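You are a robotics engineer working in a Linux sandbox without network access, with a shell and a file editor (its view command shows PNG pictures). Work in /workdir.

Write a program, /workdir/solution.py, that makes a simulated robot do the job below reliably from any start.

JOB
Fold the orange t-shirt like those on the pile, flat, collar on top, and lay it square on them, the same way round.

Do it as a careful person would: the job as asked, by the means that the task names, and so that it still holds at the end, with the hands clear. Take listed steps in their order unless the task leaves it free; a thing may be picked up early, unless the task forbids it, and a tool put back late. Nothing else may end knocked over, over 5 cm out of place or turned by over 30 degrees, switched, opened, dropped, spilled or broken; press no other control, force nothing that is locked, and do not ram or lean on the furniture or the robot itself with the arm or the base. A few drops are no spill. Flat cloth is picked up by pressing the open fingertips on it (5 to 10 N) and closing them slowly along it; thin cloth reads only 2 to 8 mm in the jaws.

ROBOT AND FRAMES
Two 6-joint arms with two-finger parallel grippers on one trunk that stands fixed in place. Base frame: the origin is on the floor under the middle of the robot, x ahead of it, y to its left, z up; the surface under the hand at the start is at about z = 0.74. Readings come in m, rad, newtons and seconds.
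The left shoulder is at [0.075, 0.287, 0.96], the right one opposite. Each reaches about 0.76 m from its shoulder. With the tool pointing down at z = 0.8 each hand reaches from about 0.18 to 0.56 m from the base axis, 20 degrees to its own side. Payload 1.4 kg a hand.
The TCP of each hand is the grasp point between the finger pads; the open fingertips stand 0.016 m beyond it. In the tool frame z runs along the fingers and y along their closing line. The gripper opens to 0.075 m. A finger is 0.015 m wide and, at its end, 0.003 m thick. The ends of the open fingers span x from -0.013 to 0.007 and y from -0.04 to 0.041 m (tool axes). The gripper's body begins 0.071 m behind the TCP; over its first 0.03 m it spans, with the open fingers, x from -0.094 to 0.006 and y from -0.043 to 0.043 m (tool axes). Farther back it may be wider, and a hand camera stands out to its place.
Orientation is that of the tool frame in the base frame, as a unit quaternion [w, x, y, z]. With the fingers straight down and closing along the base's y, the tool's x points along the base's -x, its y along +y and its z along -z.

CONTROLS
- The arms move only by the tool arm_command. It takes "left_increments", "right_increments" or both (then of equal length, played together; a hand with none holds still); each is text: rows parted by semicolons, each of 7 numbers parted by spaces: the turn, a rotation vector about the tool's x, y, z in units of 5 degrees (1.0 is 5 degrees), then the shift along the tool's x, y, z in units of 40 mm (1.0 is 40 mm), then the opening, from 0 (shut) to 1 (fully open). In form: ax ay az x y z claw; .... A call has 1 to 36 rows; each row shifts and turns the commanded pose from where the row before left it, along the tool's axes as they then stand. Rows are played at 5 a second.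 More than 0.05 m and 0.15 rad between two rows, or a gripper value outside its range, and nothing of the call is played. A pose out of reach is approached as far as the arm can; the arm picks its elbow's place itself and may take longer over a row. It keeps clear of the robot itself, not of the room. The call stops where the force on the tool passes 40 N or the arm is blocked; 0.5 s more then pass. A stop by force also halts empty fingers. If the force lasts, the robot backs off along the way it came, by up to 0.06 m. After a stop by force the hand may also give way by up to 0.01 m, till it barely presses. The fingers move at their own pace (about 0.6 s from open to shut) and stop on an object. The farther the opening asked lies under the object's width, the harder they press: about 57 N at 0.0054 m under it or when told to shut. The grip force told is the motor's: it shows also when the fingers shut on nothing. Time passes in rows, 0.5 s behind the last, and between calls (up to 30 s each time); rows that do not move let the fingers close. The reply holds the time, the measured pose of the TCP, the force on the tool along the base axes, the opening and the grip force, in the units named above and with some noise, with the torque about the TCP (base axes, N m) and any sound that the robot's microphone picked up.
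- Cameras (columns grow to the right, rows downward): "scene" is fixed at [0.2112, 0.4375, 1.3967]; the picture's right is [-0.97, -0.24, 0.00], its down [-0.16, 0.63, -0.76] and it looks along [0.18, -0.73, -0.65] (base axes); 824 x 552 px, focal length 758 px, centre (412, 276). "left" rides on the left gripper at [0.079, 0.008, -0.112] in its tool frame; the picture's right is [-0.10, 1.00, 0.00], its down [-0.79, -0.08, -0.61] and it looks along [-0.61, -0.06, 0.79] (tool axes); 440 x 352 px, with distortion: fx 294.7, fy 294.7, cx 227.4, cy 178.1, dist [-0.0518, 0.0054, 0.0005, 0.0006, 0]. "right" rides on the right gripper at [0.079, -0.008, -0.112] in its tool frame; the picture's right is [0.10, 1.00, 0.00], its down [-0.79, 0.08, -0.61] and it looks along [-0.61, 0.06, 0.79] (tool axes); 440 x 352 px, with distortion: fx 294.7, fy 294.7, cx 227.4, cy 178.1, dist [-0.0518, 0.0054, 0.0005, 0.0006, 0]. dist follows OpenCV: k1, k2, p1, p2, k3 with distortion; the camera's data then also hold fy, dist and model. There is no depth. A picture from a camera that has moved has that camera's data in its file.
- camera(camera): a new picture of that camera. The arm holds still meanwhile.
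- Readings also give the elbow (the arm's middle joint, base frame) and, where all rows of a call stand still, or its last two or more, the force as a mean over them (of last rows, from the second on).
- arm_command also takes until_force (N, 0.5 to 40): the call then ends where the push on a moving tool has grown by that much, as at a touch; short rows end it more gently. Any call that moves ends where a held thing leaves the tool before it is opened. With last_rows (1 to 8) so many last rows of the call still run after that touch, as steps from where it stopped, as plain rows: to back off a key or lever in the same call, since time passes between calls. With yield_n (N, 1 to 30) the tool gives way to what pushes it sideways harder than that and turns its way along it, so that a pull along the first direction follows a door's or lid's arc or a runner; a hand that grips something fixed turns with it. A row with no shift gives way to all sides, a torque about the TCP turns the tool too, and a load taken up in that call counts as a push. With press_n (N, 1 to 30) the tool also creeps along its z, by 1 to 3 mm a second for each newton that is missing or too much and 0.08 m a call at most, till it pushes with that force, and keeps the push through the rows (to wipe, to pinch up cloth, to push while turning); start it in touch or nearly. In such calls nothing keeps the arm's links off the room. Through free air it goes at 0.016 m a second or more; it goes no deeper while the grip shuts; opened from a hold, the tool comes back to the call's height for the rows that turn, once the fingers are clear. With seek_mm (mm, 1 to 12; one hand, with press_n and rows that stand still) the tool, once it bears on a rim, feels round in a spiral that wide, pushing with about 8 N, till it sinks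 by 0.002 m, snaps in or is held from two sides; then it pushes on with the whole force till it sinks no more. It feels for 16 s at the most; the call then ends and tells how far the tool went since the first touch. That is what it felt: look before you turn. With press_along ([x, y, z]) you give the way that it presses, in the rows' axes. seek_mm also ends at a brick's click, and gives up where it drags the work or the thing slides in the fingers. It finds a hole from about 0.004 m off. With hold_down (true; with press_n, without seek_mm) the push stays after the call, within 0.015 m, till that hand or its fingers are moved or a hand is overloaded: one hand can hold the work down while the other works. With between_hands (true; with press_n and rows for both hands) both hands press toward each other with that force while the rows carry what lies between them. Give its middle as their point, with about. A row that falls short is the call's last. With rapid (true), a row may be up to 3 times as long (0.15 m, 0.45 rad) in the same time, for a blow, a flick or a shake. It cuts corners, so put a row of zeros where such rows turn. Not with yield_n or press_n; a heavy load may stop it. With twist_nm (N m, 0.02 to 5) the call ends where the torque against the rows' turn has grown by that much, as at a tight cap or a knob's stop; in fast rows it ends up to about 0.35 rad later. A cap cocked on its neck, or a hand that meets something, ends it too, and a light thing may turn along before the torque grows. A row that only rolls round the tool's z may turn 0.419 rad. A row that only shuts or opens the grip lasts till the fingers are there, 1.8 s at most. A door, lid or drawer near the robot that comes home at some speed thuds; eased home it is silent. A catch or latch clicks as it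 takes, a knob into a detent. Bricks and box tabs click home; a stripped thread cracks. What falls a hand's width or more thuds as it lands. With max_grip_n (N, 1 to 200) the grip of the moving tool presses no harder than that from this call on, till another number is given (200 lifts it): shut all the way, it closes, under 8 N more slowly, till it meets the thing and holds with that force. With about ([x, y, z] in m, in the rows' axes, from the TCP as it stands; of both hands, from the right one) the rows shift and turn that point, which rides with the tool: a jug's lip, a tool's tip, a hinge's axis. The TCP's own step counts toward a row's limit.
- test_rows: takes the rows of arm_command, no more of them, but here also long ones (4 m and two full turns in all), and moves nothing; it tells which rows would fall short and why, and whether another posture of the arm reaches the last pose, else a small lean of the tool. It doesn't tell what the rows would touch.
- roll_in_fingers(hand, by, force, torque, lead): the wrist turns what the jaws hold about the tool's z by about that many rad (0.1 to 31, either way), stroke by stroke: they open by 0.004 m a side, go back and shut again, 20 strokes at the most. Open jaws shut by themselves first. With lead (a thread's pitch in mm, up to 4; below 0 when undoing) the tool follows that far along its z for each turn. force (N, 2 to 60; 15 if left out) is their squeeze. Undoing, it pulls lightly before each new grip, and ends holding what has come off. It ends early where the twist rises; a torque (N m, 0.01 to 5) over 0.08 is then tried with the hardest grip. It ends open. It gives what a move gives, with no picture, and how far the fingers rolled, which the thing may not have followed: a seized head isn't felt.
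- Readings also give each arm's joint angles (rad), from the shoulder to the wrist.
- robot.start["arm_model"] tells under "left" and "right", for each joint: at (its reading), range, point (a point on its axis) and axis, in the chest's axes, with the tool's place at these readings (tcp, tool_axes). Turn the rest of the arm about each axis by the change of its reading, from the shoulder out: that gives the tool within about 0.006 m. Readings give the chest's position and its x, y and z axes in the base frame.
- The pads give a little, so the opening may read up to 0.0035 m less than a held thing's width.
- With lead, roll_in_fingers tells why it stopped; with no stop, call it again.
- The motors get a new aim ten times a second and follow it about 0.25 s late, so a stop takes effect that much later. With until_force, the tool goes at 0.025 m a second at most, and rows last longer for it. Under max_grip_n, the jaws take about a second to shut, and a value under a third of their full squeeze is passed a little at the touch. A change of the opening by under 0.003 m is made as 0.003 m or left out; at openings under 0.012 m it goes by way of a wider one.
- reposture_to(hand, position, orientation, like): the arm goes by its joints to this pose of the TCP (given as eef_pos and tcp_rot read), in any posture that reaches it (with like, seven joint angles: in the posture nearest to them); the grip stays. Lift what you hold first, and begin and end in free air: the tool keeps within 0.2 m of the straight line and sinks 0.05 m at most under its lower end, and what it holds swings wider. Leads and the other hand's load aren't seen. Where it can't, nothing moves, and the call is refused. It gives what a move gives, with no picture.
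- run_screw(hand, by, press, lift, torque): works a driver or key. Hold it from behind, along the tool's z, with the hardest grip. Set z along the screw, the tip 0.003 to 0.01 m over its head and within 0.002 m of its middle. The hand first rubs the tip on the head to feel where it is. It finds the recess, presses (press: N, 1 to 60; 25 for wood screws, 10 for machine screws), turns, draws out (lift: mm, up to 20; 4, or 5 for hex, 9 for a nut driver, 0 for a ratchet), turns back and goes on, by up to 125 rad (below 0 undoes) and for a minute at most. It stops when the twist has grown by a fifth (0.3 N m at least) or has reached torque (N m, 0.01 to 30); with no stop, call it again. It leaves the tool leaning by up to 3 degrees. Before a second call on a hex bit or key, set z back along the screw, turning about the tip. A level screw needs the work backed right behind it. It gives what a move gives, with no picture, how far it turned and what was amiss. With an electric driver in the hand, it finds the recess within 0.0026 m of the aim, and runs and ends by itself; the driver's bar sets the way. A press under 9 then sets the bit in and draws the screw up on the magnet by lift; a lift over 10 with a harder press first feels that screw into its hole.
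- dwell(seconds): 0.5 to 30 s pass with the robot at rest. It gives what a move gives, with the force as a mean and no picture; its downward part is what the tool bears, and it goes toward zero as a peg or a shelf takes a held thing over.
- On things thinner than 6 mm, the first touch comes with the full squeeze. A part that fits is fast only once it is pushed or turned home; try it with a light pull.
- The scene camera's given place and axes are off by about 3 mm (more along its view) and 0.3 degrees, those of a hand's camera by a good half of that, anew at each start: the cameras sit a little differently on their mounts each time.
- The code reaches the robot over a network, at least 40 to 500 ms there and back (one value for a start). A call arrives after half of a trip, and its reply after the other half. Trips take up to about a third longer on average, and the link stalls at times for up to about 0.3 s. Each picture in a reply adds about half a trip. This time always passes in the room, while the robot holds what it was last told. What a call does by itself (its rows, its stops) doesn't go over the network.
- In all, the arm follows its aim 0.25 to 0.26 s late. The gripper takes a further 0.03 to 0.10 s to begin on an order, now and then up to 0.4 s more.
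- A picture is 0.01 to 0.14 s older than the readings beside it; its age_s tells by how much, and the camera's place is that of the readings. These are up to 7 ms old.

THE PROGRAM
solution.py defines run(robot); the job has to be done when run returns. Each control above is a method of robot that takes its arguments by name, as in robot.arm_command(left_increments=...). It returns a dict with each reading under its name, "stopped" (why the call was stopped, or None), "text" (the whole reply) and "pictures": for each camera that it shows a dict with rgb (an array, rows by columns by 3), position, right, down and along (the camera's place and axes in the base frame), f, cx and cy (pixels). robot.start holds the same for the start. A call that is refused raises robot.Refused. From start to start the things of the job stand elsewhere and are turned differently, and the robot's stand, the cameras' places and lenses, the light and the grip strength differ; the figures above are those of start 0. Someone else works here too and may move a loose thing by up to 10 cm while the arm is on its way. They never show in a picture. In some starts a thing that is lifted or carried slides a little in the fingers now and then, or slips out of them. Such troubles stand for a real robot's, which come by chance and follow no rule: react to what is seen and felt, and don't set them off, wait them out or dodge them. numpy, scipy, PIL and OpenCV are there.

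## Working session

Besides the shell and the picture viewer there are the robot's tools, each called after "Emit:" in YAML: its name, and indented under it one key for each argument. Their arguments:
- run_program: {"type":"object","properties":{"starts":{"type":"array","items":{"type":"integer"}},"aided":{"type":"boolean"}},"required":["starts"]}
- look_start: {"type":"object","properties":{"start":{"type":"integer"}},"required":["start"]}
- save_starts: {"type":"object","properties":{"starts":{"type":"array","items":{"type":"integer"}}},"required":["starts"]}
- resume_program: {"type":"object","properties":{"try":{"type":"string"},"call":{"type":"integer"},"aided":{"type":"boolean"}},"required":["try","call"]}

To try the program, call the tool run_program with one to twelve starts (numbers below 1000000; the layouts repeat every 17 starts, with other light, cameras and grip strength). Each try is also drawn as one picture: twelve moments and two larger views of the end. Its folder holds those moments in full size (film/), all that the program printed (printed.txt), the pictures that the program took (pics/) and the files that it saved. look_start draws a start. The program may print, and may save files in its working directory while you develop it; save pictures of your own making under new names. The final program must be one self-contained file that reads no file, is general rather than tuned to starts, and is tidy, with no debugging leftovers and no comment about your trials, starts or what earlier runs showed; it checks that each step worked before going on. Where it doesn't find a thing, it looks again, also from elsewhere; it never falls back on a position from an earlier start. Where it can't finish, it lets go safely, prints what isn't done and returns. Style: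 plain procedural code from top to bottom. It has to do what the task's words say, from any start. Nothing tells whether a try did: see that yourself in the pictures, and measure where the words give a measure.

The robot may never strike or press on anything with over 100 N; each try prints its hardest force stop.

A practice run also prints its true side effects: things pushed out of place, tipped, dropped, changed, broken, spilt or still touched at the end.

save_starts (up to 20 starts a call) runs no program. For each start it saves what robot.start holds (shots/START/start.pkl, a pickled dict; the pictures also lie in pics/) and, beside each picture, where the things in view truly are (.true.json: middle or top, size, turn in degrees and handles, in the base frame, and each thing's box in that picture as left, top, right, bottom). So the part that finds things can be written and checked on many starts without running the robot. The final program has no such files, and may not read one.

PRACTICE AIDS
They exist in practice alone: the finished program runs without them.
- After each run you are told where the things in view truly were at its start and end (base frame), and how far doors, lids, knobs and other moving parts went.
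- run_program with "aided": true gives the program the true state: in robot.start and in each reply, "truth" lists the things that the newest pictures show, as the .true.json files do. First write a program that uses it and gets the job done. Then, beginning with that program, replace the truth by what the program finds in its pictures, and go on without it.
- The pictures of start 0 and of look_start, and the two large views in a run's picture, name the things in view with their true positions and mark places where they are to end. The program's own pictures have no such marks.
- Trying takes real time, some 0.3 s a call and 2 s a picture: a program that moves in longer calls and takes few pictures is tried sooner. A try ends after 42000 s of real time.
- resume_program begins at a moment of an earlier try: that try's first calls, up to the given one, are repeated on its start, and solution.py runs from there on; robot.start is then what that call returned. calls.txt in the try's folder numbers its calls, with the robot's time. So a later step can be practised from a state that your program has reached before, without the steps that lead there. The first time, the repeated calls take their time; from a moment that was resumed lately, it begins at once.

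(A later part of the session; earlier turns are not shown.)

View /tmp/a.png

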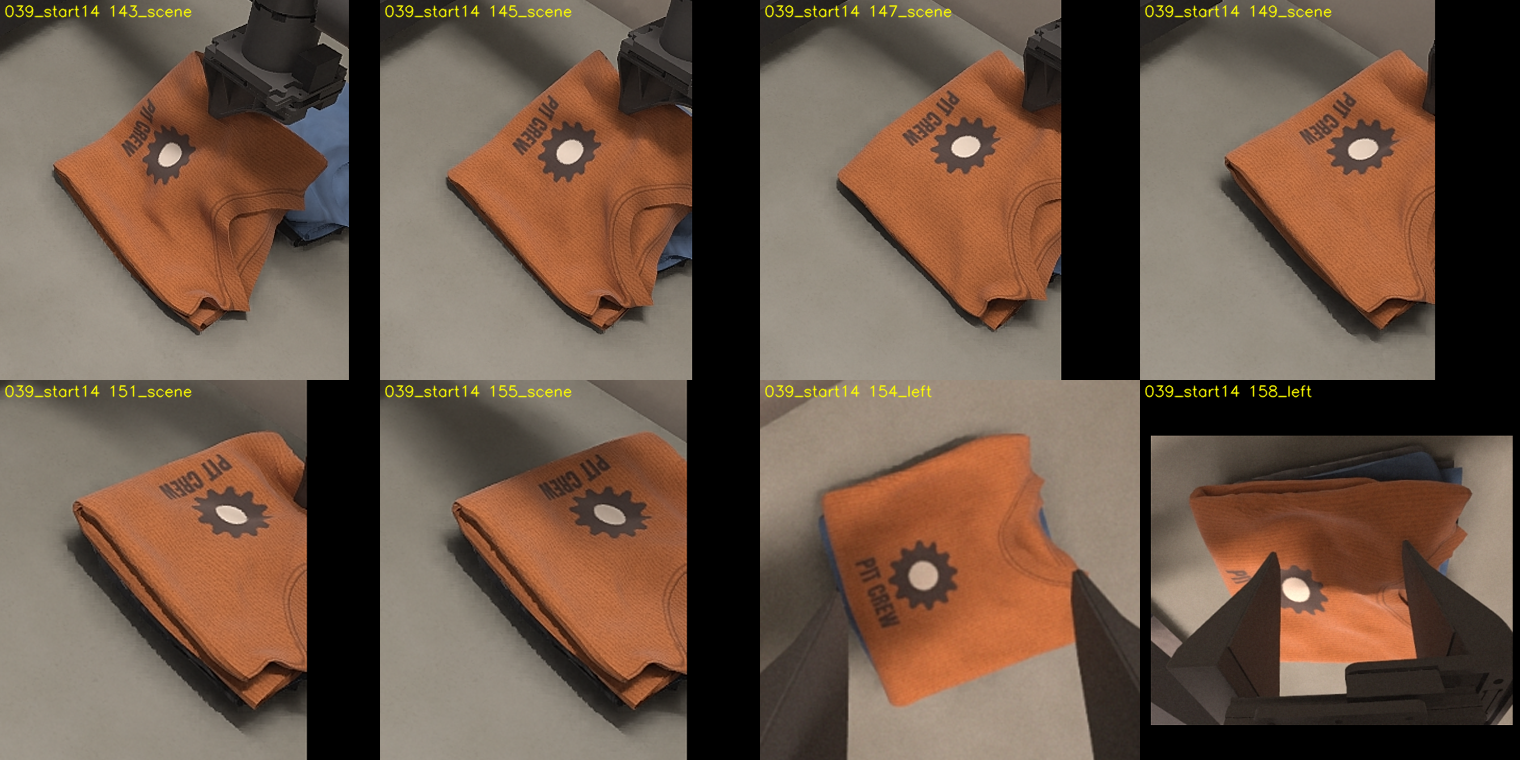

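```bash
cd /workdir/runs; for r in 031_start2 031_start9 031_start6; do echo == $r; grep -v "^     \[" $r/log.txt | grep -B3 -A8 "pinch<fold_side" | grep -v "^--" | cut -c1-170 | sed 's/<attempt//; s/<fold_side//; s/ w=[0-9]*//' | head -48; done
```

```text
== 031_start2
[19] settle camera {'camera': 'right'}
## settle right [-7. -2.] 0.98 113
[20] fold_side<fold t=36.3 n=3 r tip=[0.195 0.135 0.764] err=[-0. -1. -2.] F=[ 2.  4. -1.] gap=0.042 gf=0
[21] pinch t=37.4 n=3 r tip=[0.195 0.136 0.743] err=[-1. -1.  4.] F=[-1. -0.  2.] gap=0.042 gf=0
   touch right 2.3 0.004
[22] pinch t=39.8 n=9 r tip=[0.193 0.121 0.741] err=[-3.  5.  4.] F=[2. 4. 4.] gap=0.0 gf=1
[23] let_go<fold t=40.8 n=2 l tip=[0.505 0.403 0.862] err=[-1.  2. -0.] F=[-1. -0.  1.] gap=0.042 gf=0
[24] let_go<fold t=41.8 n=2 l tip=[0.515 0.407 0.932] err=[ 8.  5. -1.] F=[ 0.  1. -2.] gap=0.042 gf=0
[25] let_go<fold t=42.9 n=2 r tip=[0.193 0.122 0.741] err=[-3.  5.  5.] F=[1. 3. 4.] gap=0.0299 gf=0
[26] let_go<fold t=43.9 n=2 r tip=[0.196 0.119 0.804] err=[ 0.  3. -3.] F=[-0.  0. -1.] gap=0.03 gf=0
[27] travel<park<let_go t=47.7 n=16 l tip=[0.311 0.454 0.932] err=[ 2.  0. -1.] F=[2. 1. 1.] gap=0.075 gf=0
[27] travel<park<let_go t=47.7 n=16 r tip=[ 0.299 -0.443  0.93 ] err=[-0.  5. -2.] F=[ 1. -2.  1.] gap=0.0749 gf=0
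[28] travel<look_at<look_with_both t=50.7 n=12 l tip=[0.372 0.004 1.089] err=[ 0.  1. -1.] F=[-3.  2. -3.] gap=0.075 gf=0
[29] look_at<look_with_both<see_unfolded camera {'camera': 'left'}
[37] settle camera {'camera': 'right'}
## settle right [-15.   2.] 0.99 110
[38] fold_side<fold t=66.6 n=3 r tip=[0.19  0.139 0.767] err=[-4. -1.  1.] F=[ 1.  1. -0.] gap=0.0419 gf=0
[39] pinch t=67.7 n=3 r tip=[0.196 0.141 0.741] err=[-2.  1.  5.] F=[-1. -2.  3.] gap=0.0419 gf=0
   touch right 0.6 0.004
[40] pinch t=70.1 n=9 r tip=[0.193 0.126 0.741] err=[-5.  7.  6.] F=[1. 6. 6.] gap=0.0 gf=1
[41] let_go<fold t=71.1 n=2 l tip=[0.494 0.402 0.864] err=[-4.  1.  1.] F=[-2. -1.  0.] gap=0.042 gf=0
[42] let_go<fold t=72.1 n=2 l tip=[0.504 0.403 0.932] err=[ 7.  2. -0.] F=[-0. -0. -2.] gap=0.042 gf=0
[43] let_go<fold t=73.2 n=2 r tip=[0.192 0.126 0.741] err=[-6.  7.  6.] F=[0. 2. 6.] gap=0.0298 gf=0
[44] let_go<fold t=74.2 n=2 r tip=[0.197 0.123 0.799] err=[-1.  5. -5.] F=[ 1.  1. -1.] gap=0.03 gf=0
[45] travel<park<let_go t=78.2 n=17 l tip=[0.31  0.457 0.933] err=[ 2.  3. -0.] F=[3. 2. 0.] gap=0.075 gf=0
[45] travel<park<let_go t=78.2 n=17 r tip=[ 0.3   -0.445  0.932] err=[1. 4. 0.] F=[2. 0. 0.] gap=0.075 gf=0
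[46] travel<look_at<look_with_both t=81.2 n=12 l tip=[0.374 0.006 1.093] err=[3. 4. 3.] F=[-3. -0. -2.] gap=0.075 gf=0
[47] look_at<look_with_both<see_unfolded camera {'camera': 'left'}
[55] settle camera {'camera': 'right'}
## settle right [-14.   3.] 0.64 170
[56] fold_side<fold t=96.9 n=2 r tip=[0.192 0.147 0.769] err=[-1.  4.  3.] F=[-3. -4.  0.] gap=0.042 gf=0
[57] pinch t=98.2 n=3 r tip=[0.19  0.139 0.74 ] err=[-3. -0.  7.] F=[1. 2. 5.] gap=0.042 gf=0
   touch right -0.5 0.004
[58] pinch t=98.9 n=1 r tip=[0.189 0.14  0.739] err=[-4.  1. 11.] F=[-2. -4.  7.] gap=0.042 gf=0
   touch right -1.3 0.009
[59] pinch t=101.4 n=9 r tip=[0.186 0.125 0.74 ] err=[-7.  6.  9.] F=[2. 5. 7.] gap=0.0027 gf=13
[60] fold_side<fold t=104.6 n=13 l tip=[0.541 0.237 0.773] err=[-4. -1.  5.] F=[-2.  0.  1.] gap=0.042 gf=0
[60] fold_side<fold t=104.6 n=13 r tip=[0.191 0.118 0.755] err=[-2. -2. -2.] F=[ 2.  2. -2.] gap=0.0023 gf=12
[61] settle camera {'camera': 'left'}
## settle left [ 7. -5.] 0.98 56
[62] pinch t=105.9 n=3 l tip=[0.537 0.242 0.74 ] err=[-5. -2.  7.] F=[-5.  2.  5.] gap=0.042 gf=0
   touch left -1.7 0.004
[63] pinch t=106.7 n=1 l tip=[0.537 0.242 0.739] err=[-5. -2. 10.] F=[-2. -1. 11.] gap=0.042 gf=0
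   touch left -3.1 0.009
[64] pinch t=109.0 n=9 l tip=[0.536 0.226 0.739] err=[-5.  2. 10.] F=[ 3.  2. 14.] gap=0.0027 gf=13
[65] fold_side<fold t=111.5 n=9 l tip=[0.537 0.243 0.814] err=[-4. -1. -2.] F=[ 6. -1. -0.] gap=0.0026 gf=12
[65] fold_side<fold t=111.5 n=9 r tip=[0.196 0.15  0.774] err=[-2.  1.  1.] F=[-1. -3.  0.] gap=0.0023 gf=11
[66] show camera {'camera': 'scene'}
== 031_start9
[19] settle camera {'camera': 'right'}
## settle right [-8. -3.] 0.99 95
[20] fold_side<fold t=39.3 n=4 r tip=[0.21  0.178 0.769] err=[-2. -1.  1.] F=[-2. -3.  0.] gap=0.0422 gf=0
[21] pinch t=40.6 n=3 r tip=[0.212 0.177 0.745] err=[-3. -3.  8.] F=[-1.  0.  7.] gap=0.0422 gf=0
   touch right 2.4 0.004
[22] pinch t=43.5 n=9 r tip=[0.21  0.164 0.745] err=[-3.  5.  8.] F=[ 2.  3. 11.] gap=0.0 gf=2
[23] let_go<fold t=44.6 n=2 l tip=[0.528 0.404 0.869] err=[-2.  0. -0.] F=[-2. -1. -0.] gap=0.0422 gf=0
[24] let_go<fold t=45.7 n=2 l tip=[0.538 0.408 0.938] err=[ 9.  4. -1.] F=[-0.  1. -2.] gap=0.0422 gf=0
[25] let_go<fold t=46.9 n=2 r tip=[0.21  0.168 0.744] err=[-3.  8.  8.] F=[ 0.  4. 10.] gap=0.0299 gf=0
[26] let_go<fold t=48.2 n=2 r tip=[0.213 0.163 0.804] err=[-0.  3. -2.] F=[ 0.  0. -1.] gap=0.0299 gf=0
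[27] travel<park<let_go t=52.5 n=18 l tip=[0.319 0.46  0.937] err=[ 3.  0. -1.] F=[2. 1. 1.] gap=0.0751 gf=0
[27] travel<park<let_go t=52.5 n=18 r tip=[ 0.305 -0.444  0.929] err=[-3. -0. -0.] F=[ 2. -1.  1.] gap=0.0745 gf=0
[28] travel<look_at<look_with_both t=55.6 n=12 l tip=[ 0.376 -0.     1.098] err=[2. 0. 2.] F=[-4.  1. -1.] gap=0.0751 gf=0
[29] look_at<look_with_both<see_unfolded camera {'camera': 'left'}
[37] settle camera {'camera': 'right'}
## settle right [-6.  3.] 0.98 90
[38] fold_side<fold t=74.2 n=5 r tip=[0.212 0.183 0.766] err=[-2. -1. -1.] F=[-1. -3. -0.] gap=0.0415 gf=0
[39] pinch t=75.4 n=3 r tip=[0.214 0.182 0.745] err=[-2. -2.  7.] F=[-0. -0.  6.] gap=0.0415 gf=0
   touch right 3.3 0.004
[40] pinch t=77.8 n=9 r tip=[0.211 0.17  0.745] err=[-1.  6.  6.] F=[2. 4. 9.] gap=0.0014 gf=51
[41] fold_side<fold t=80.6 n=12 l tip=[0.563 0.335 0.848] err=[-37.  81.  75.] F=[-0.  0.  1.] gap=0.0422 gf=0
[41] fold_side<fold t=80.6 n=12 r tip=[0.21  0.157 0.759] err=[-0. -3. -5.] F=[-1.  0. -0.] gap=0.0 gf=39
## !! ['stopped in row 7 (right hand): the held thing left the tool; the commanded pose is now the measured one']
[42] let_go<fold t=81.7 n=2 l tip=[0.563 0.335 0.848] err=[-0.  0.  0.] F=[ 0. -1.  1.] gap=0.0422 gf=0
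[43] let_go<fold t=82.8 n=2 l tip=[0.572 0.336 0.918] err=[10.  1.  0.] F=[ 1.  0. -1.] gap=0.0422 gf=0
[44] let_go<fold t=84.0 n=2 r tip=[0.21  0.157 0.754] err=[-0.  0.  0.] F=[ 0.  0. -0.] gap=0.0299 gf=0
[45] let_go<fold t=85.1 n=2 r tip=[0.213 0.164 0.822] err=[ 2.  7. -1.] F=[ 0.  0. -2.] gap=0.0299 gf=0
[46] travel<park<let_go t=89.2 n=17 l tip=[0.312 0.459 0.936] err=[-3. -1. -1.] F=[ 1.  0. -0.] gap=0.0751 gf=0
[56] settle camera {'camera': 'right'}
## settle right [-6. 10.] 0.99 79
[57] fold_side<fold t=110.7 n=5 r tip=[0.213 0.181 0.768] err=[-3. -1. -0.] F=[ 3.  5. -0.] gap=0.0422 gf=0
[58] pinch t=111.9 n=3 r tip=[0.216 0.182 0.745] err=[-2. -1.  7.] F=[-3. -6.  6.] gap=0.0422 gf=0
   touch right 3.3 0.004
[59] pinch t=114.4 n=9 r tip=[0.212 0.17  0.745] err=[-1.  7.  6.] F=[1. 4. 8.] gap=0.0 gf=40
[60] let_go<fold t=115.5 n=2 l tip=[0.526 0.405 0.868] err=[-1.  1. -1.] F=[-2. -0.  0.] gap=0.0422 gf=0
[61] let_go<fold t=116.5 n=2 l tip=[0.536 0.408 0.937] err=[10.  3. -2.] F=[ 1. -1. -1.] gap=0.0422 gf=0
[62] let_go<fold t=117.8 n=2 r tip=[0.213 0.174 0.745] err=[-1. 11.  7.] F=[1. 4. 7.] gap=0.0299 gf=0
[63] let_go<fold t=118.8 n=2 r tip=[0.214 0.168 0.805] err=[ 1.  5. -4.] F=[-0.  0. -1.] gap=0.0299 gf=0
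[64] travel<park<let_go t=123.1 n=18 l tip=[0.318 0.46  0.938] err=[3. 0. 0.] F=[2. 0. 1.] gap=0.0751 gf=0
[64] travel<park<let_go t=123.1 n=18 r tip=[ 0.308 -0.443  0.927] err=[-1.  1. -2.] F=[ 1. -1.  1.] gap=0.0748 gf=0
[65] travel<look_at<look_with_both t=126.2 n=12 l tip=[ 0.375 -0.     1.095] err=[ 1.  0. -1.] F=[-2.  2. -2.] gap=0.0751 gf=0
[66] look_at<look_with_both<see_unfolded camera {'camera': 'left'}
[74] settle camera {'camera': 'right'}
## settle right [-5.  4.] 0.99 90
[75] fold_side<fold t=144.4 n=5 r tip=[0.213 0.19  0.767] err=[-2.  2. -1.] F=[ 2.  5. -0.] gap=0.0418 gf=0
[76] pinch t=145.7 n=3 r tip=[0.214 0.185 0.745] err=[-2. -1.  7.] F=[1. 2. 8.] gap=0.0418 gf=0
   touch right 3.4 0.004
[77] pinch t=148.1 n=9 r tip=[0.212 0.174 0.745] err=[-0.  9.  6.] F=[1. 4. 8.] gap=0.002 gf=51
== 031_start6
[19] settle camera {'camera': 'right'}
## settle right [ 6. -4.] 0.99 105
[20] fold_side<fold t=45.5 n=4 r tip=[0.243 0.083 0.766] err=[-5. -2. -1.] F=[ 2.  3. -1.] gap=0.042 gf=0
[21] pinch t=47.1 n=3 r tip=[0.25  0.087 0.743] err=[-3.  0.  5.] F=[-0. -1.  6.] gap=0.042 gf=0
   touch right 2.0 0.004
[22] pinch t=49.9 n=9 r tip=[0.249 0.073 0.742] err=[-4.  8.  6.] F=[1. 5. 8.] gap=0.0015 gf=1
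[23] fold_side<fold t=53.5 n=13 l tip=[0.615 0.168 0.772] err=[-0. -1.  4.] F=[-0. -0.  0.] gap=0.042 gf=0
[23] fold_side<fold t=53.5 n=13 r tip=[0.247 0.059 0.761] err=[-2. -2. -2.] F=[ 1.  3. -2.] gap=0.0 gf=46
[24] settle camera {'camera': 'left'}
## settle left [ 2. -6.] 0.98 59
[25] pinch t=55.8 n=3 l tip=[0.611 0.176 0.741] err=[-2. -1.  7.] F=[-6.  1.  7.] gap=0.042 gf=0
   touch left -1.3 0.004
[26] pinch t=57.0 n=1 l tip=[0.612 0.176 0.74 ] err=[-1. -2. 11.] F=[-7.  1. 12.] gap=0.042 gf=0
   touch left -2.4 0.009
[27] pinch t=59.7 n=9 l tip=[0.62  0.157 0.741] err=[ 6.  1. 11.] F=[-6.  3. 11.] gap=0.0015 gf=59
[28] fold_side<fold t=62.6 n=9 l tip=[0.598 0.241 0.814] err=[-3. -1. -3.] F=[ 5. -0. -1.] gap=0.0015 gf=59
[28] fold_side<fold t=62.6 n=9 r tip=[0.236 0.166 0.783] err=[0. 3. 3.] F=[-2. -2.  0.] gap=0.0 gf=46
[29] let_go<fold t=64.3 n=2 l tip=[0.602 0.241 0.817] err=[ 1. -1.  0.] F=[-2.  0. -0.] gap=0.0295 gf=0
[30] let_go<fold t=65.7 n=2 l tip=[0.612 0.241 0.888] err=[ 9. -1.  1.] F=[-1. -1.  0.] gap=0.0295 gf=0
[31] let_go<fold t=67.2 n=2 r tip=[0.235 0.165 0.776] err=[-1.  2.  2.] F=[-1. -3.  1.] gap=0.03 gf=0
[32] let_go<fold t=68.6 n=2 r tip=[0.238 0.169 0.843] err=[ 2.  6. -1.] F=[ 0.  0. -1.] gap=0.03 gf=0
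[33] travel<park<let_go t=73.0 n=17 l tip=[0.31  0.452 0.932] err=[-1. -1. -1.] F=[2. 1. 1.] gap=0.075 gf=0
[33] travel<park<let_go t=73.0 n=17 r tip=[ 0.312 -0.453  0.934] err=[4. 2. 1.] F=[ 2. -1. -0.] gap=0.0747 gf=0
[43] settle camera {'camera': 'right'}
## settle right [ 5. -6.] 0.99 110
[44] fold_side<fold t=98.1 n=4 r tip=[0.248 0.145 0.765] err=[-5. -1. -2.] F=[ 3.  5. -1.] gap=0.0418 gf=0
[45] pinch t=99.7 n=3 r tip=[0.253 0.147 0.745] err=[-4.  0.  5.] F=[-1. -2.  3.] gap=0.0418 gf=0
   touch right 3.3 0.004
[46] pinch t=102.5 n=9 r tip=[0.254 0.133 0.744] err=[-5.  8.  6.] F=[2. 4. 8.] gap=0.0008 gf=1
[47] fold_side<fold t=105.7 n=11 l tip=[0.61  0.263 0.776] err=[ 2. -1.  8.] F=[-5. -0.  8.] gap=0.042 gf=0
[47] fold_side<fold t=105.7 n=11 r tip=[0.254 0.121 0.762] err=[-1. -1. -3.] F=[ 2.  2. -2.] gap=0.0008 gf=0
[48] settle camera {'camera': 'left'}
## settle left [11. -4.] 0.55 64
[49] pinch t=108.0 n=3 l tip=[0.604 0.265 0.76 ] err=[ 9. -4. 30.] F=[-2. -4. 39.] gap=0.0418 gf=0
   touch left 18.0 0.004
[50] pinch t=110.8 n=9 l tip=[0.601 0.25  0.752] err=[3. 2. 2.] F=[-5.  2.  0.] gap=0.0 gf=46
[51] let_go<fold t=112.4 n=2 l tip=[0.6   0.249 0.752] err=[3. 1. 2.] F=[-6.  1. -0.] gap=0.03 gf=0
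[52] let_go<fold t=113.8 n=2 l tip=[0.604 0.248 0.816] err=[ 6. -1. -4.] F=[ 0. -1. -2.] gap=0.03 gf=0
[53] let_go<fold t=115.3 n=2 r tip=[0.254 0.121 0.757] err=[-1. -1. -2.] F=[ 2.  3. -1.] gap=0.0297 gf=0
[54] let_go<fold t=116.7 n=2 r tip=[0.259 0.128 0.826] err=[ 4.  5. -2.] F=[ 0. -0. -2.] gap=0.0297 gf=0
[55] travel<park<let_go t=120.9 n=16 l tip=[0.312 0.452 0.932] err=[ 1. -1. -1.] F=[1. 1. 1.] gap=0.0747 gf=0
[55] travel<park<let_go t=120.9 n=16 r tip=[ 0.31  -0.453  0.933] err=[ 1.  2. -1.] F=[ 2. -2.  0.] gap=0.075 gf=0
[56] travel<look_at<look_with_both t=124.4 n=12 l tip=[ 0.372 -0.001  1.092] err=[ 1. -0. -0.] F=[-3.  1. -3.] gap=0.0747 gf=0
[57] look_at<look_with_both<see_unfolded camera {'camera': 'left'}
[65] settle camera {'camera': 'right'}
## settle right [ 5. -6.] 0.99 109
[66] fold_side<fold t=145.5 n=4 r tip=[0.247 0.151 0.764] err=[-3. -1. -3.] F=[ 3.  5. -2.] gap=0.042 gf=0
[67] pinch t=147.0 n=3 r tip=[0.251 0.153 0.744] err=[-2. -0.  4.] F=[-1. -1.  4.] gap=0.042 gf=0
```

```bash
cd /workdir/dev; ls; ls src old old/src_031; cat mk.sh; wc -l src/*.py; cat src/a_arm.py
```

```text
camerr.py
crop.py
e1.py
e2.py
e3.py
env.py
fake.py
gm_left.npy
gm_right.npy
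kin.py
lib.py
lib0.py
lib1.py
lib2.py
log.pkl
mk.sh
mont.py
old
ov.py
src
state.pkl
t.py
t10.py
t11.py
t12.py
t13.py
t14.py
t15.py
t16.py
t17.py
t2.py
t3.py
t4.py
t5.py
t6.py
t7.py
t8.py
t9.py
vis0.py
old:
a_arm.py
b_see.py
c_cloth.py
dbg.py
src_031
x1.py
x10.py
x11.py
x12.py
x13.py
x14.py
x15.py
x2.py
x3.py
x4.py
x5.py
x6.py
x7.py
x8.py
x9.py

old/src_031:
a_arm.py
b_see.py
c_cloth.py
d_job.py
dbg.py
x16.py

src:
a_arm.py
b_see.py
c_cloth.py
d_job.py
dbg.py
x16.py
x17.py
x18.py
#!/bin/sh
# mk.sh [experiment|-] [run call] : dev build; the state is that at the call's end (commands) with what was known before the next call
cd /workdir/dev/src; cat a_arm.py b_see.py c_cloth.py d_job.py dbg.py > /workdir/solution.py
if [ -n "$1" ] && [ "$1" != - ]; then cat "$1" >> /workdir/solution.py; fi
if [ -n "$2" ]; then python3 - "$2" "$3" >> /workdir/solution.py <<'P'
import sys,pickle,base64
S=pickle.load(open(f'/workdir/runs/{sys.argv[1]}/state.pkl','rb')); n=int(sys.argv[2])
a,b=S[n]; s={**(b or S['end']),**{k:a[k] for k in ('command','local','push')}}
print(f"RESUME=({n},{base64.b64encode(pickle.dumps(s))!r})")
P
fi
  304 src/a_arm.py
  299 src/b_see.py
  102 src/c_cloth.py
  318 src/d_job.py
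   64 src/dbg.py
    5 src/x16.py
   13 src/x17.py
   12 src/x18.py
 1117 total
import cv2
import numpy as np
from scipy.linalg import block_diag
from scipy.spatial.transform import Rotation

HANDS = ("left", "right")
SIDE = {"left": 1, "right": -1}
OTHER = {"left": "right", "right": "left"}
TABLE = 0.74
OPEN = 0.075
UP = np.array([0.0, 0.0, 1.0])

state = {}


class Trouble(Exception):
    """A step has failed; the text tells what is not done."""


# ---------------------------------------------------------------- geometry

def turn(vector):
    return Rotation.from_rotvec(vector).as_matrix()


def heading(degrees):
    return np.array([np.cos(np.radians(degrees)), np.sin(np.radians(degrees)), 0.0])


def bearing(vector):
    return np.degrees(np.arctan2(vector[1], vector[0]))


def wrapped(angle):
    return (angle + np.pi) % (2 * np.pi) - np.pi


def unit(vector):
    return vector / (np.linalg.norm(vector, axis=-1, keepdims=True) + 1e-12)


def tool(yaw, tilt=0.0, toward=None):
    """Fingers down and closing across the heading yaw; their tips lean by tilt toward a heading."""
    axis = heading((yaw if toward is None else toward) - 90)
    return turn(np.radians(tilt) * axis) @ turn(np.radians(yaw) * UP) @ np.diag([-1.0, 1.0, -1.0])


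def blend(a, b, share):
    return a @ turn(share * Rotation.from_matrix(a.T @ b).as_rotvec())


# ---------------------------------------------------------------- the arms' build

UPPER_ARM, FOREARM, FOREARM_BEND = 0.264, 0.2523, 0.2409
WRIST, HAND_LENGTH, HAND_OFFSET = 0.074, 0.1664, 0.0439
# Balls that stand for the hand: x, y, z (tool axes), radius, and the way that they follow the opening.
HAND_BALLS = np.array([[x, s * y, z, radius, s * follows] for s in (-1, 1) for x, y, z, radius, follows in (
    (0.003, 0.002, 0.011, 0.01, 0.5), (-0.002, 0.018, -0.02, 0.012, 0.5), (-0.062, 0.023, -0.057, 0.008, 0.5),
    (-0.004, 0.051, -0.053, 0.014, 0), (-0.085, 0.051, -0.068, 0.012, 0))]
    + [[-0.05, 0, -0.11, 0.028, 0], [-0.046, 0, -0.17, 0.036, 0], [0.089, 0, -0.125, 0.012, 0], [0.028, 0, -0.115, 0.013, 0]])
FINGERTIPS = [0, 5]
SAG = np.array([0, 0.01, 0, 0.025, 0, 0])
STAND_FRONT, STAND_TOP = 0.163, 0.864


def shoulder(hand):
    return np.array([0.06, 0.3 * SIDE[hand], 0.96])


def joints(hand, position, axes):
    """Joint angles for tool poses, and how far the elbow has to stretch."""
    x, y, z = axes[..., 0], axes[..., 1], axes[..., 2]
    wrist = position - HAND_LENGTH * z - HAND_OFFSET * x - shoulder(hand)
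    swing = np.arctan2(wrist[..., 1], wrist[..., 0])
    c, s = np.cos(swing), np.sin(swing)
    pitch = np.arctan2(-z[..., 2], z[..., 0] * c + z[..., 1] * s)
    yaw = np.arcsin(np.clip(z[..., 1] * c - z[..., 0] * s, -1, 1))
    back = np.stack([np.sin(pitch) * c, np.sin(pitch) * s, np.cos(pitch)], -1)
    roll = np.arctan2((y * back).sum(-1), -(x * back).sum(-1))
    out = np.hypot(wrist[..., 0], wrist[..., 1]) - 0.02 - WRIST * np.cos(pitch)
    high = wrist[..., 2] + WRIST * np.sin(pitch)
    stretch = np.hypot(out, high)
    span, rise = np.clip(stretch, 0.05, UPPER_ARM + FOREARM - 1e-6), np.arctan2(high, out)
    upper = rise + np.arccos(np.clip((UPPER_ARM ** 2 + span ** 2 - FOREARM ** 2) / (2 * UPPER_ARM * span), -1, 1))
    fore = rise - np.arccos(np.clip((FOREARM ** 2 + span ** 2 - UPPER_ARM ** 2) / (2 * FOREARM * span), -1, 1))
    fore = fore - FOREARM_BEND
    return np.stack([swing, np.pi / 2 - upper, upper - fore, pitch + fore, yaw, roll], -1), stretch


def links_of(hand, angles):
    """The places of shoulder, elbow and wrist, the way the wrist points, and the normal of the arm's plane."""
    swing, lift, elbow, pitch = (angles[..., k, None] for k in range(4))
    out = np.cos(swing) * [1, 0, 0] + np.sin(swing) * [0, 1, 0]
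    upper = np.pi / 2 - lift
    fore = upper - elbow
    ways = [np.cos(a) * out + np.sin(a) * UP for a in (upper, fore + FOREARM_BEND, fore - pitch)]
    root = shoulder(hand) + 0.02 * out
    bend = root + UPPER_ARM * ways[0]
    return root, bend, bend + FOREARM * ways[1], ways[2], np.cross(UP, out)


def tool_pose(hand, angles):
    """Tool poses for joint angles."""
    _, _, wrist, way, across = links_of(hand, angles)
    yaw, roll = angles[..., 4, None], angles[..., 5, None]
    back = np.cross(way, across)
    z = np.cos(yaw) * way + np.sin(yaw) * across
    x = -np.cos(roll) * back + np.sin(roll) * np.cross(back, z)
    return wrist + WRIST * way + HAND_LENGTH * z + HAND_OFFSET * x, np.stack([x, np.cross(z, x), z], -1)


def balls_of(hand, position, axes, gap):
    """Centres and radii of balls that fill the hand and the arm, for true poses, as the controller sees them."""
    angles = joints(hand, position - state["local"][hand], axes)[0] - state["offsets"][hand]
    position, axes = tool_pose(hand, angles)
    local = HAND_BALLS[:, :3] + np.multiply.outer(gap, HAND_BALLS[:, 4:] * [0, 1, 0])
    root, bend, wrist, way, across = links_of(hand, angles)
    arm = [(wrist, 0.03), (wrist + WRIST * way + 0.063 * np.cross(way, across), 0.036), (bend, 0.07)]
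    arm += [(bend + f * (wrist - bend), 0.045) for f in (0.25, 0.5, 0.75)]
    arm += [(bend + f * (root - bend), 0.045) for f in (0.25, 0.5)]
    centres = np.concatenate([position[..., None, :] + np.einsum("...ij,...kj->...ki", axes, local),
                              np.stack([centre for centre, _ in arm], -2)], -2)
    return centres, np.r_[HAND_BALLS[:, 3], [radius for _, radius in arm]]


def overlaps(a, b):
    """By how many metres each pair from two sets of balls is closer than it should be."""
    apart = np.linalg.norm(a[0][..., :, None, :] - b[0][..., None, :, :], axis=-1)
    return (0.018 + a[1][:, None] + b[1] - apart).reshape(*apart.shape[:-2], -1)


def shifted(hand, position, axes, offsets):
    """The pose that results when the joints stand off by these angles."""
    angles = joints(hand, position, axes)[0]
    (p0, r0), (p1, r1) = tool_pose(hand, angles), tool_pose(hand, angles + offsets)
    return position + p1 - p0, r1 @ np.swapaxes(r0, -1, -2) @ axes


def strains(hand, position, axes, gap):
    """By how many metres true poses overstep the arm's reach, its joints' ends, the stand and the table."""
    angles, stretch = joints(hand, position - state["local"][hand], axes)
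    angles = angles - state["offsets"][hand]
    centres, radii = balls = balls_of(hand, position, axes, gap)
    front, top = centres[..., 0] - STAND_FRONT - 0.004, centres[..., 2] - STAND_TOP - 0.009
    stand = np.where((front > 0) & (top > 0), np.hypot(front, top), np.maximum(front, top))
    table = np.delete(TABLE - 0.004 + radii - centres[..., 2], FINGERTIPS, -1)
    reach = np.stack([0.19 - stretch, stretch - 0.508, 0.2 * (-1.2 - angles[..., 1])], -1)
    return np.concatenate([reach, 0.2 * (np.abs(angles[..., 3:]) - [1.5, 1.45, 2.0]), radii - stand, table], -1), balls


def tcp_for(tip, axes, gap=0.0):
    """The TCP that puts the middle between the fingertips over tip, their lowest corner at its height."""
    lever = axes @ np.array([-0.003, 0, 0.016])
    lever[..., 2] -= 0.01 * np.abs(axes[..., 2, 0]) + (gap / 2 + 0.002) * np.abs(axes[..., 2, 1])
    return tip - lever


def tip_of(pose):
    return pose[0] - tcp_for(np.zeros(3), pose[1], pose[2])


def plan(goals, weights=None, smooth=1.0):
    """Poses for each hand's list of (tip, axes, gap) goals, turned no more than reach and room call for.

    A hand's weights tell how much a turn about the vertical, the tool's x and the tool's y is shunned.
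    """
    hands, count = list(goals), max(len(path) for path in goals.values())
    tips, wanted, gaps = ({hand: np.array([path[min(k, len(path) - 1)][part] for k in range(count)])
                           for hand, path in goals.items()} for part in range(3))
    size = 3 * len(hands)

    def poses_of(turns):
        poses = {}
        for k, hand in enumerate(hands):
            yaw, lean, tilt = (turn((turns[..., 3 * k + i, None] * axis).reshape(-1, 3)).reshape(*turns.shape[:-1], 3, 3)
                               for i, axis in enumerate((UP, [1, 0, 0], [0, 1, 0])))
            axes = yaw @ wanted[hand] @ lean @ tilt
            poses[hand] = tcp_for(tips[hand], axes, gaps[hand]), axes, gaps[hand]
        return poses

    def faults_of(turns):
        faults, balls = zip(*[strains(hand, *pose) for hand, pose in poses_of(turns).items()])
        return np.concatenate(faults + ((overlaps(*balls),) if len(balls) == 2 else ()), -1)

    prior = np.kron(np.eye(count), np.diag(np.ravel([(weights or {}).get(hand, (1, 1, 1)) for hand in hands]) ** 2))
    steps = np.kron(np.diff(np.eye(count), axis=0), np.eye(size))
    prior = prior + smooth ** 2 * steps.T @ steps
    turns = np.zeros((count, size))
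    for round_ in range(45):
        faults = faults_of(turns + 1e-4 * np.eye(size + 1, size, -1)[:, None])
        softness = 0.0012 + 0.01 * 0.85 ** round_
        costs = 0.15 * np.logaddexp(0, faults / softness)
        slopes = (costs[1:] - costs[0]) / 1e-4
        normal = prior + block_diag(*np.einsum("ink,jnk->nij", slopes, slopes))
        step = -np.linalg.solve(normal, prior @ turns.ravel() + np.einsum("ink,nk->ni", slopes, costs[0]).ravel())
        turns += 0.6 * step.reshape(count, size) / max(1, np.abs(step).max() / 0.25)
    worst = faults_of(turns).max(-1)
    if worst.max() > 0.004:
        raise Trouble("out of reach: " + ", ".join(f"{hand} hand at {tips[hand][worst.argmax()].round(2)}" for hand in hands))
    return {hand: list(zip(*poses)) for hand, poses in poses_of(turns).items()}


def pose_near(hand, tip, axes, gap=0.0):
    return plan({hand: [(tip, axes, gap)]})[hand][0]


# ---------------------------------------------------------------- moving

def read_pose(hand):
    w, x, y, z = state["reply"][hand + "_tcp_rot"]
    return np.array(state["reply"][hand + "_eef_pos"]), Rotation.from_quat([x, y, z, w]).as_matrix()


def gap_of(hand):
    return state["reply"][hand + "_finger_gap"]


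def true_pose(hand):
    position, axes = shifted(hand, *read_pose(hand), state["offsets"][hand])
    return position + state["local"][hand], axes, gap_of(hand)


def to_command(hand, pose):
    position, axes = shifted(hand, pose[0] - state["local"][hand], pose[1], -state["offsets"][hand])
    return position + state["push"][hand], axes, pose[2]


def aim_of(hand):
    """The true pose that the hand was last sent to."""
    position, axes, gap = state["command"][hand]
    position, axes = shifted(hand, position - state["push"][hand], axes, state["offsets"][hand])
    return position + state["local"][hand], axes, gap


def rows_between(a, b, step):
    angle = Rotation.from_matrix(a[1].T @ b[1]).magnitude()
    return max(1, int(np.ceil(max(np.linalg.norm(b[0] - a[0]) / step, angle / 0.145) - 0.02)))


def move(paths, step=0.04):
    """Lead the hands through their lists of true poses (TCP, axes, gap), in step with each other."""
    length = max(len(path) for path in paths.values())
    poses = {hand: [state["command"][hand]] for hand in paths}
    for k in range(length):
        goals = {hand: to_command(hand, path[min(k, len(path) - 1)]) for hand, path in paths.items()}
        count = max(rows_between(poses[hand][-1], goals[hand], step) for hand in paths)
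        for hand, b in goals.items():
            a = poses[hand][-1]
            poses[hand] += [(a[0] + (b[0] - a[0]) * f, blend(a[1], b[1], f), a[2] + (b[2] - a[2]) * f)
                            for f in np.arange(1, count + 1) / count]
    for first in range(0, len(next(iter(poses.values()))) - 1, 36):
        rows = {}
        for hand in paths:
            part = poses[hand][first:first + 37]
            rows[hand + "_increments"] = ";".join(row_text(a, b) for a, b in zip(part, part[1:]))
            state["command"][hand] = part[-1]
        reply = state["reply"] = state["robot"].arm_command(**rows)
        short = max(np.linalg.norm(read_pose(hand)[0] - state["command"][hand][0]) for hand in paths)
        if reply["stopped"] or ("out of reach" in reply["text"] and short > 0.02):
            for hand in paths:
                state["command"][hand] = (*read_pose(hand), state["command"][hand][2])
            raise Trouble(f"the arm fell short of its way ({reply['stopped'] or 'out of reach'})")


def row_text(a, b):
    angles = np.degrees(Rotation.from_matrix(a[1].T @ b[1]).as_rotvec()) / 5
    shift = a[1].T @ (b[0] - a[0]) / 0.04
    return " ".join(f"{value:.5f}" for value in (*angles, *shift, np.clip(b[2] / OPEN, 0, 1)))


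def travel(goals):
    """Take empty hands to these poses by evenly turning joints, keeping them off the table."""
    paths = {}
    for hand, goal in goals.items():
        state["local"][hand], state["push"][hand] = np.zeros(3), np.zeros(3)
        start = aim_of(hand)
        a, b = joints(hand, *start[:2])[0], joints(hand, *goal[:2])[0]
        positions, axes = tool_pose(hand, a + (b - a) * np.linspace(0, 1, 121)[1:-1, None])
        lowest = min(start[0][2], goal[0][2], 0.9)
        paths[hand] = [start] + [(np.maximum(p, [-1, -1, lowest]), r, goal[2]) for p, r in zip(positions, axes)] + [goal]
    keep = [0]
    for k in range(1, 120):
        if any(rows_between(path[keep[-1]], path[k + 1], 0.045) > 1 for path in paths.values()):
            keep.append(k)
    move({hand: [path[k] for k in keep[1:] + [120]] for hand, path in paths.items()}, 0.048)


def parked(hand):
    return np.array([0.3, 0.45 * SIDE[hand], 0.95]), tool(20 * SIDE[hand], 15), OPEN


def park(hands=HANDS):
    away = [hand for hand in hands if np.linalg.norm(aim_of(hand)[0] - parked(hand)[0]) > 0.03]
    if away:
        travel({hand: parked(hand) for hand in away})


def begin(robot):
    state.update(robot=robot, reply=robot.start, offsets={}, local={}, push={}, command={})
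    for hand in HANDS:
        state["offsets"][hand] = SAG.copy()
        state["local"][hand], state["push"][hand] = np.zeros(3), np.zeros(3)
        state["command"][hand] = (*read_pose(hand), min(gap_of(hand), OPEN))
```

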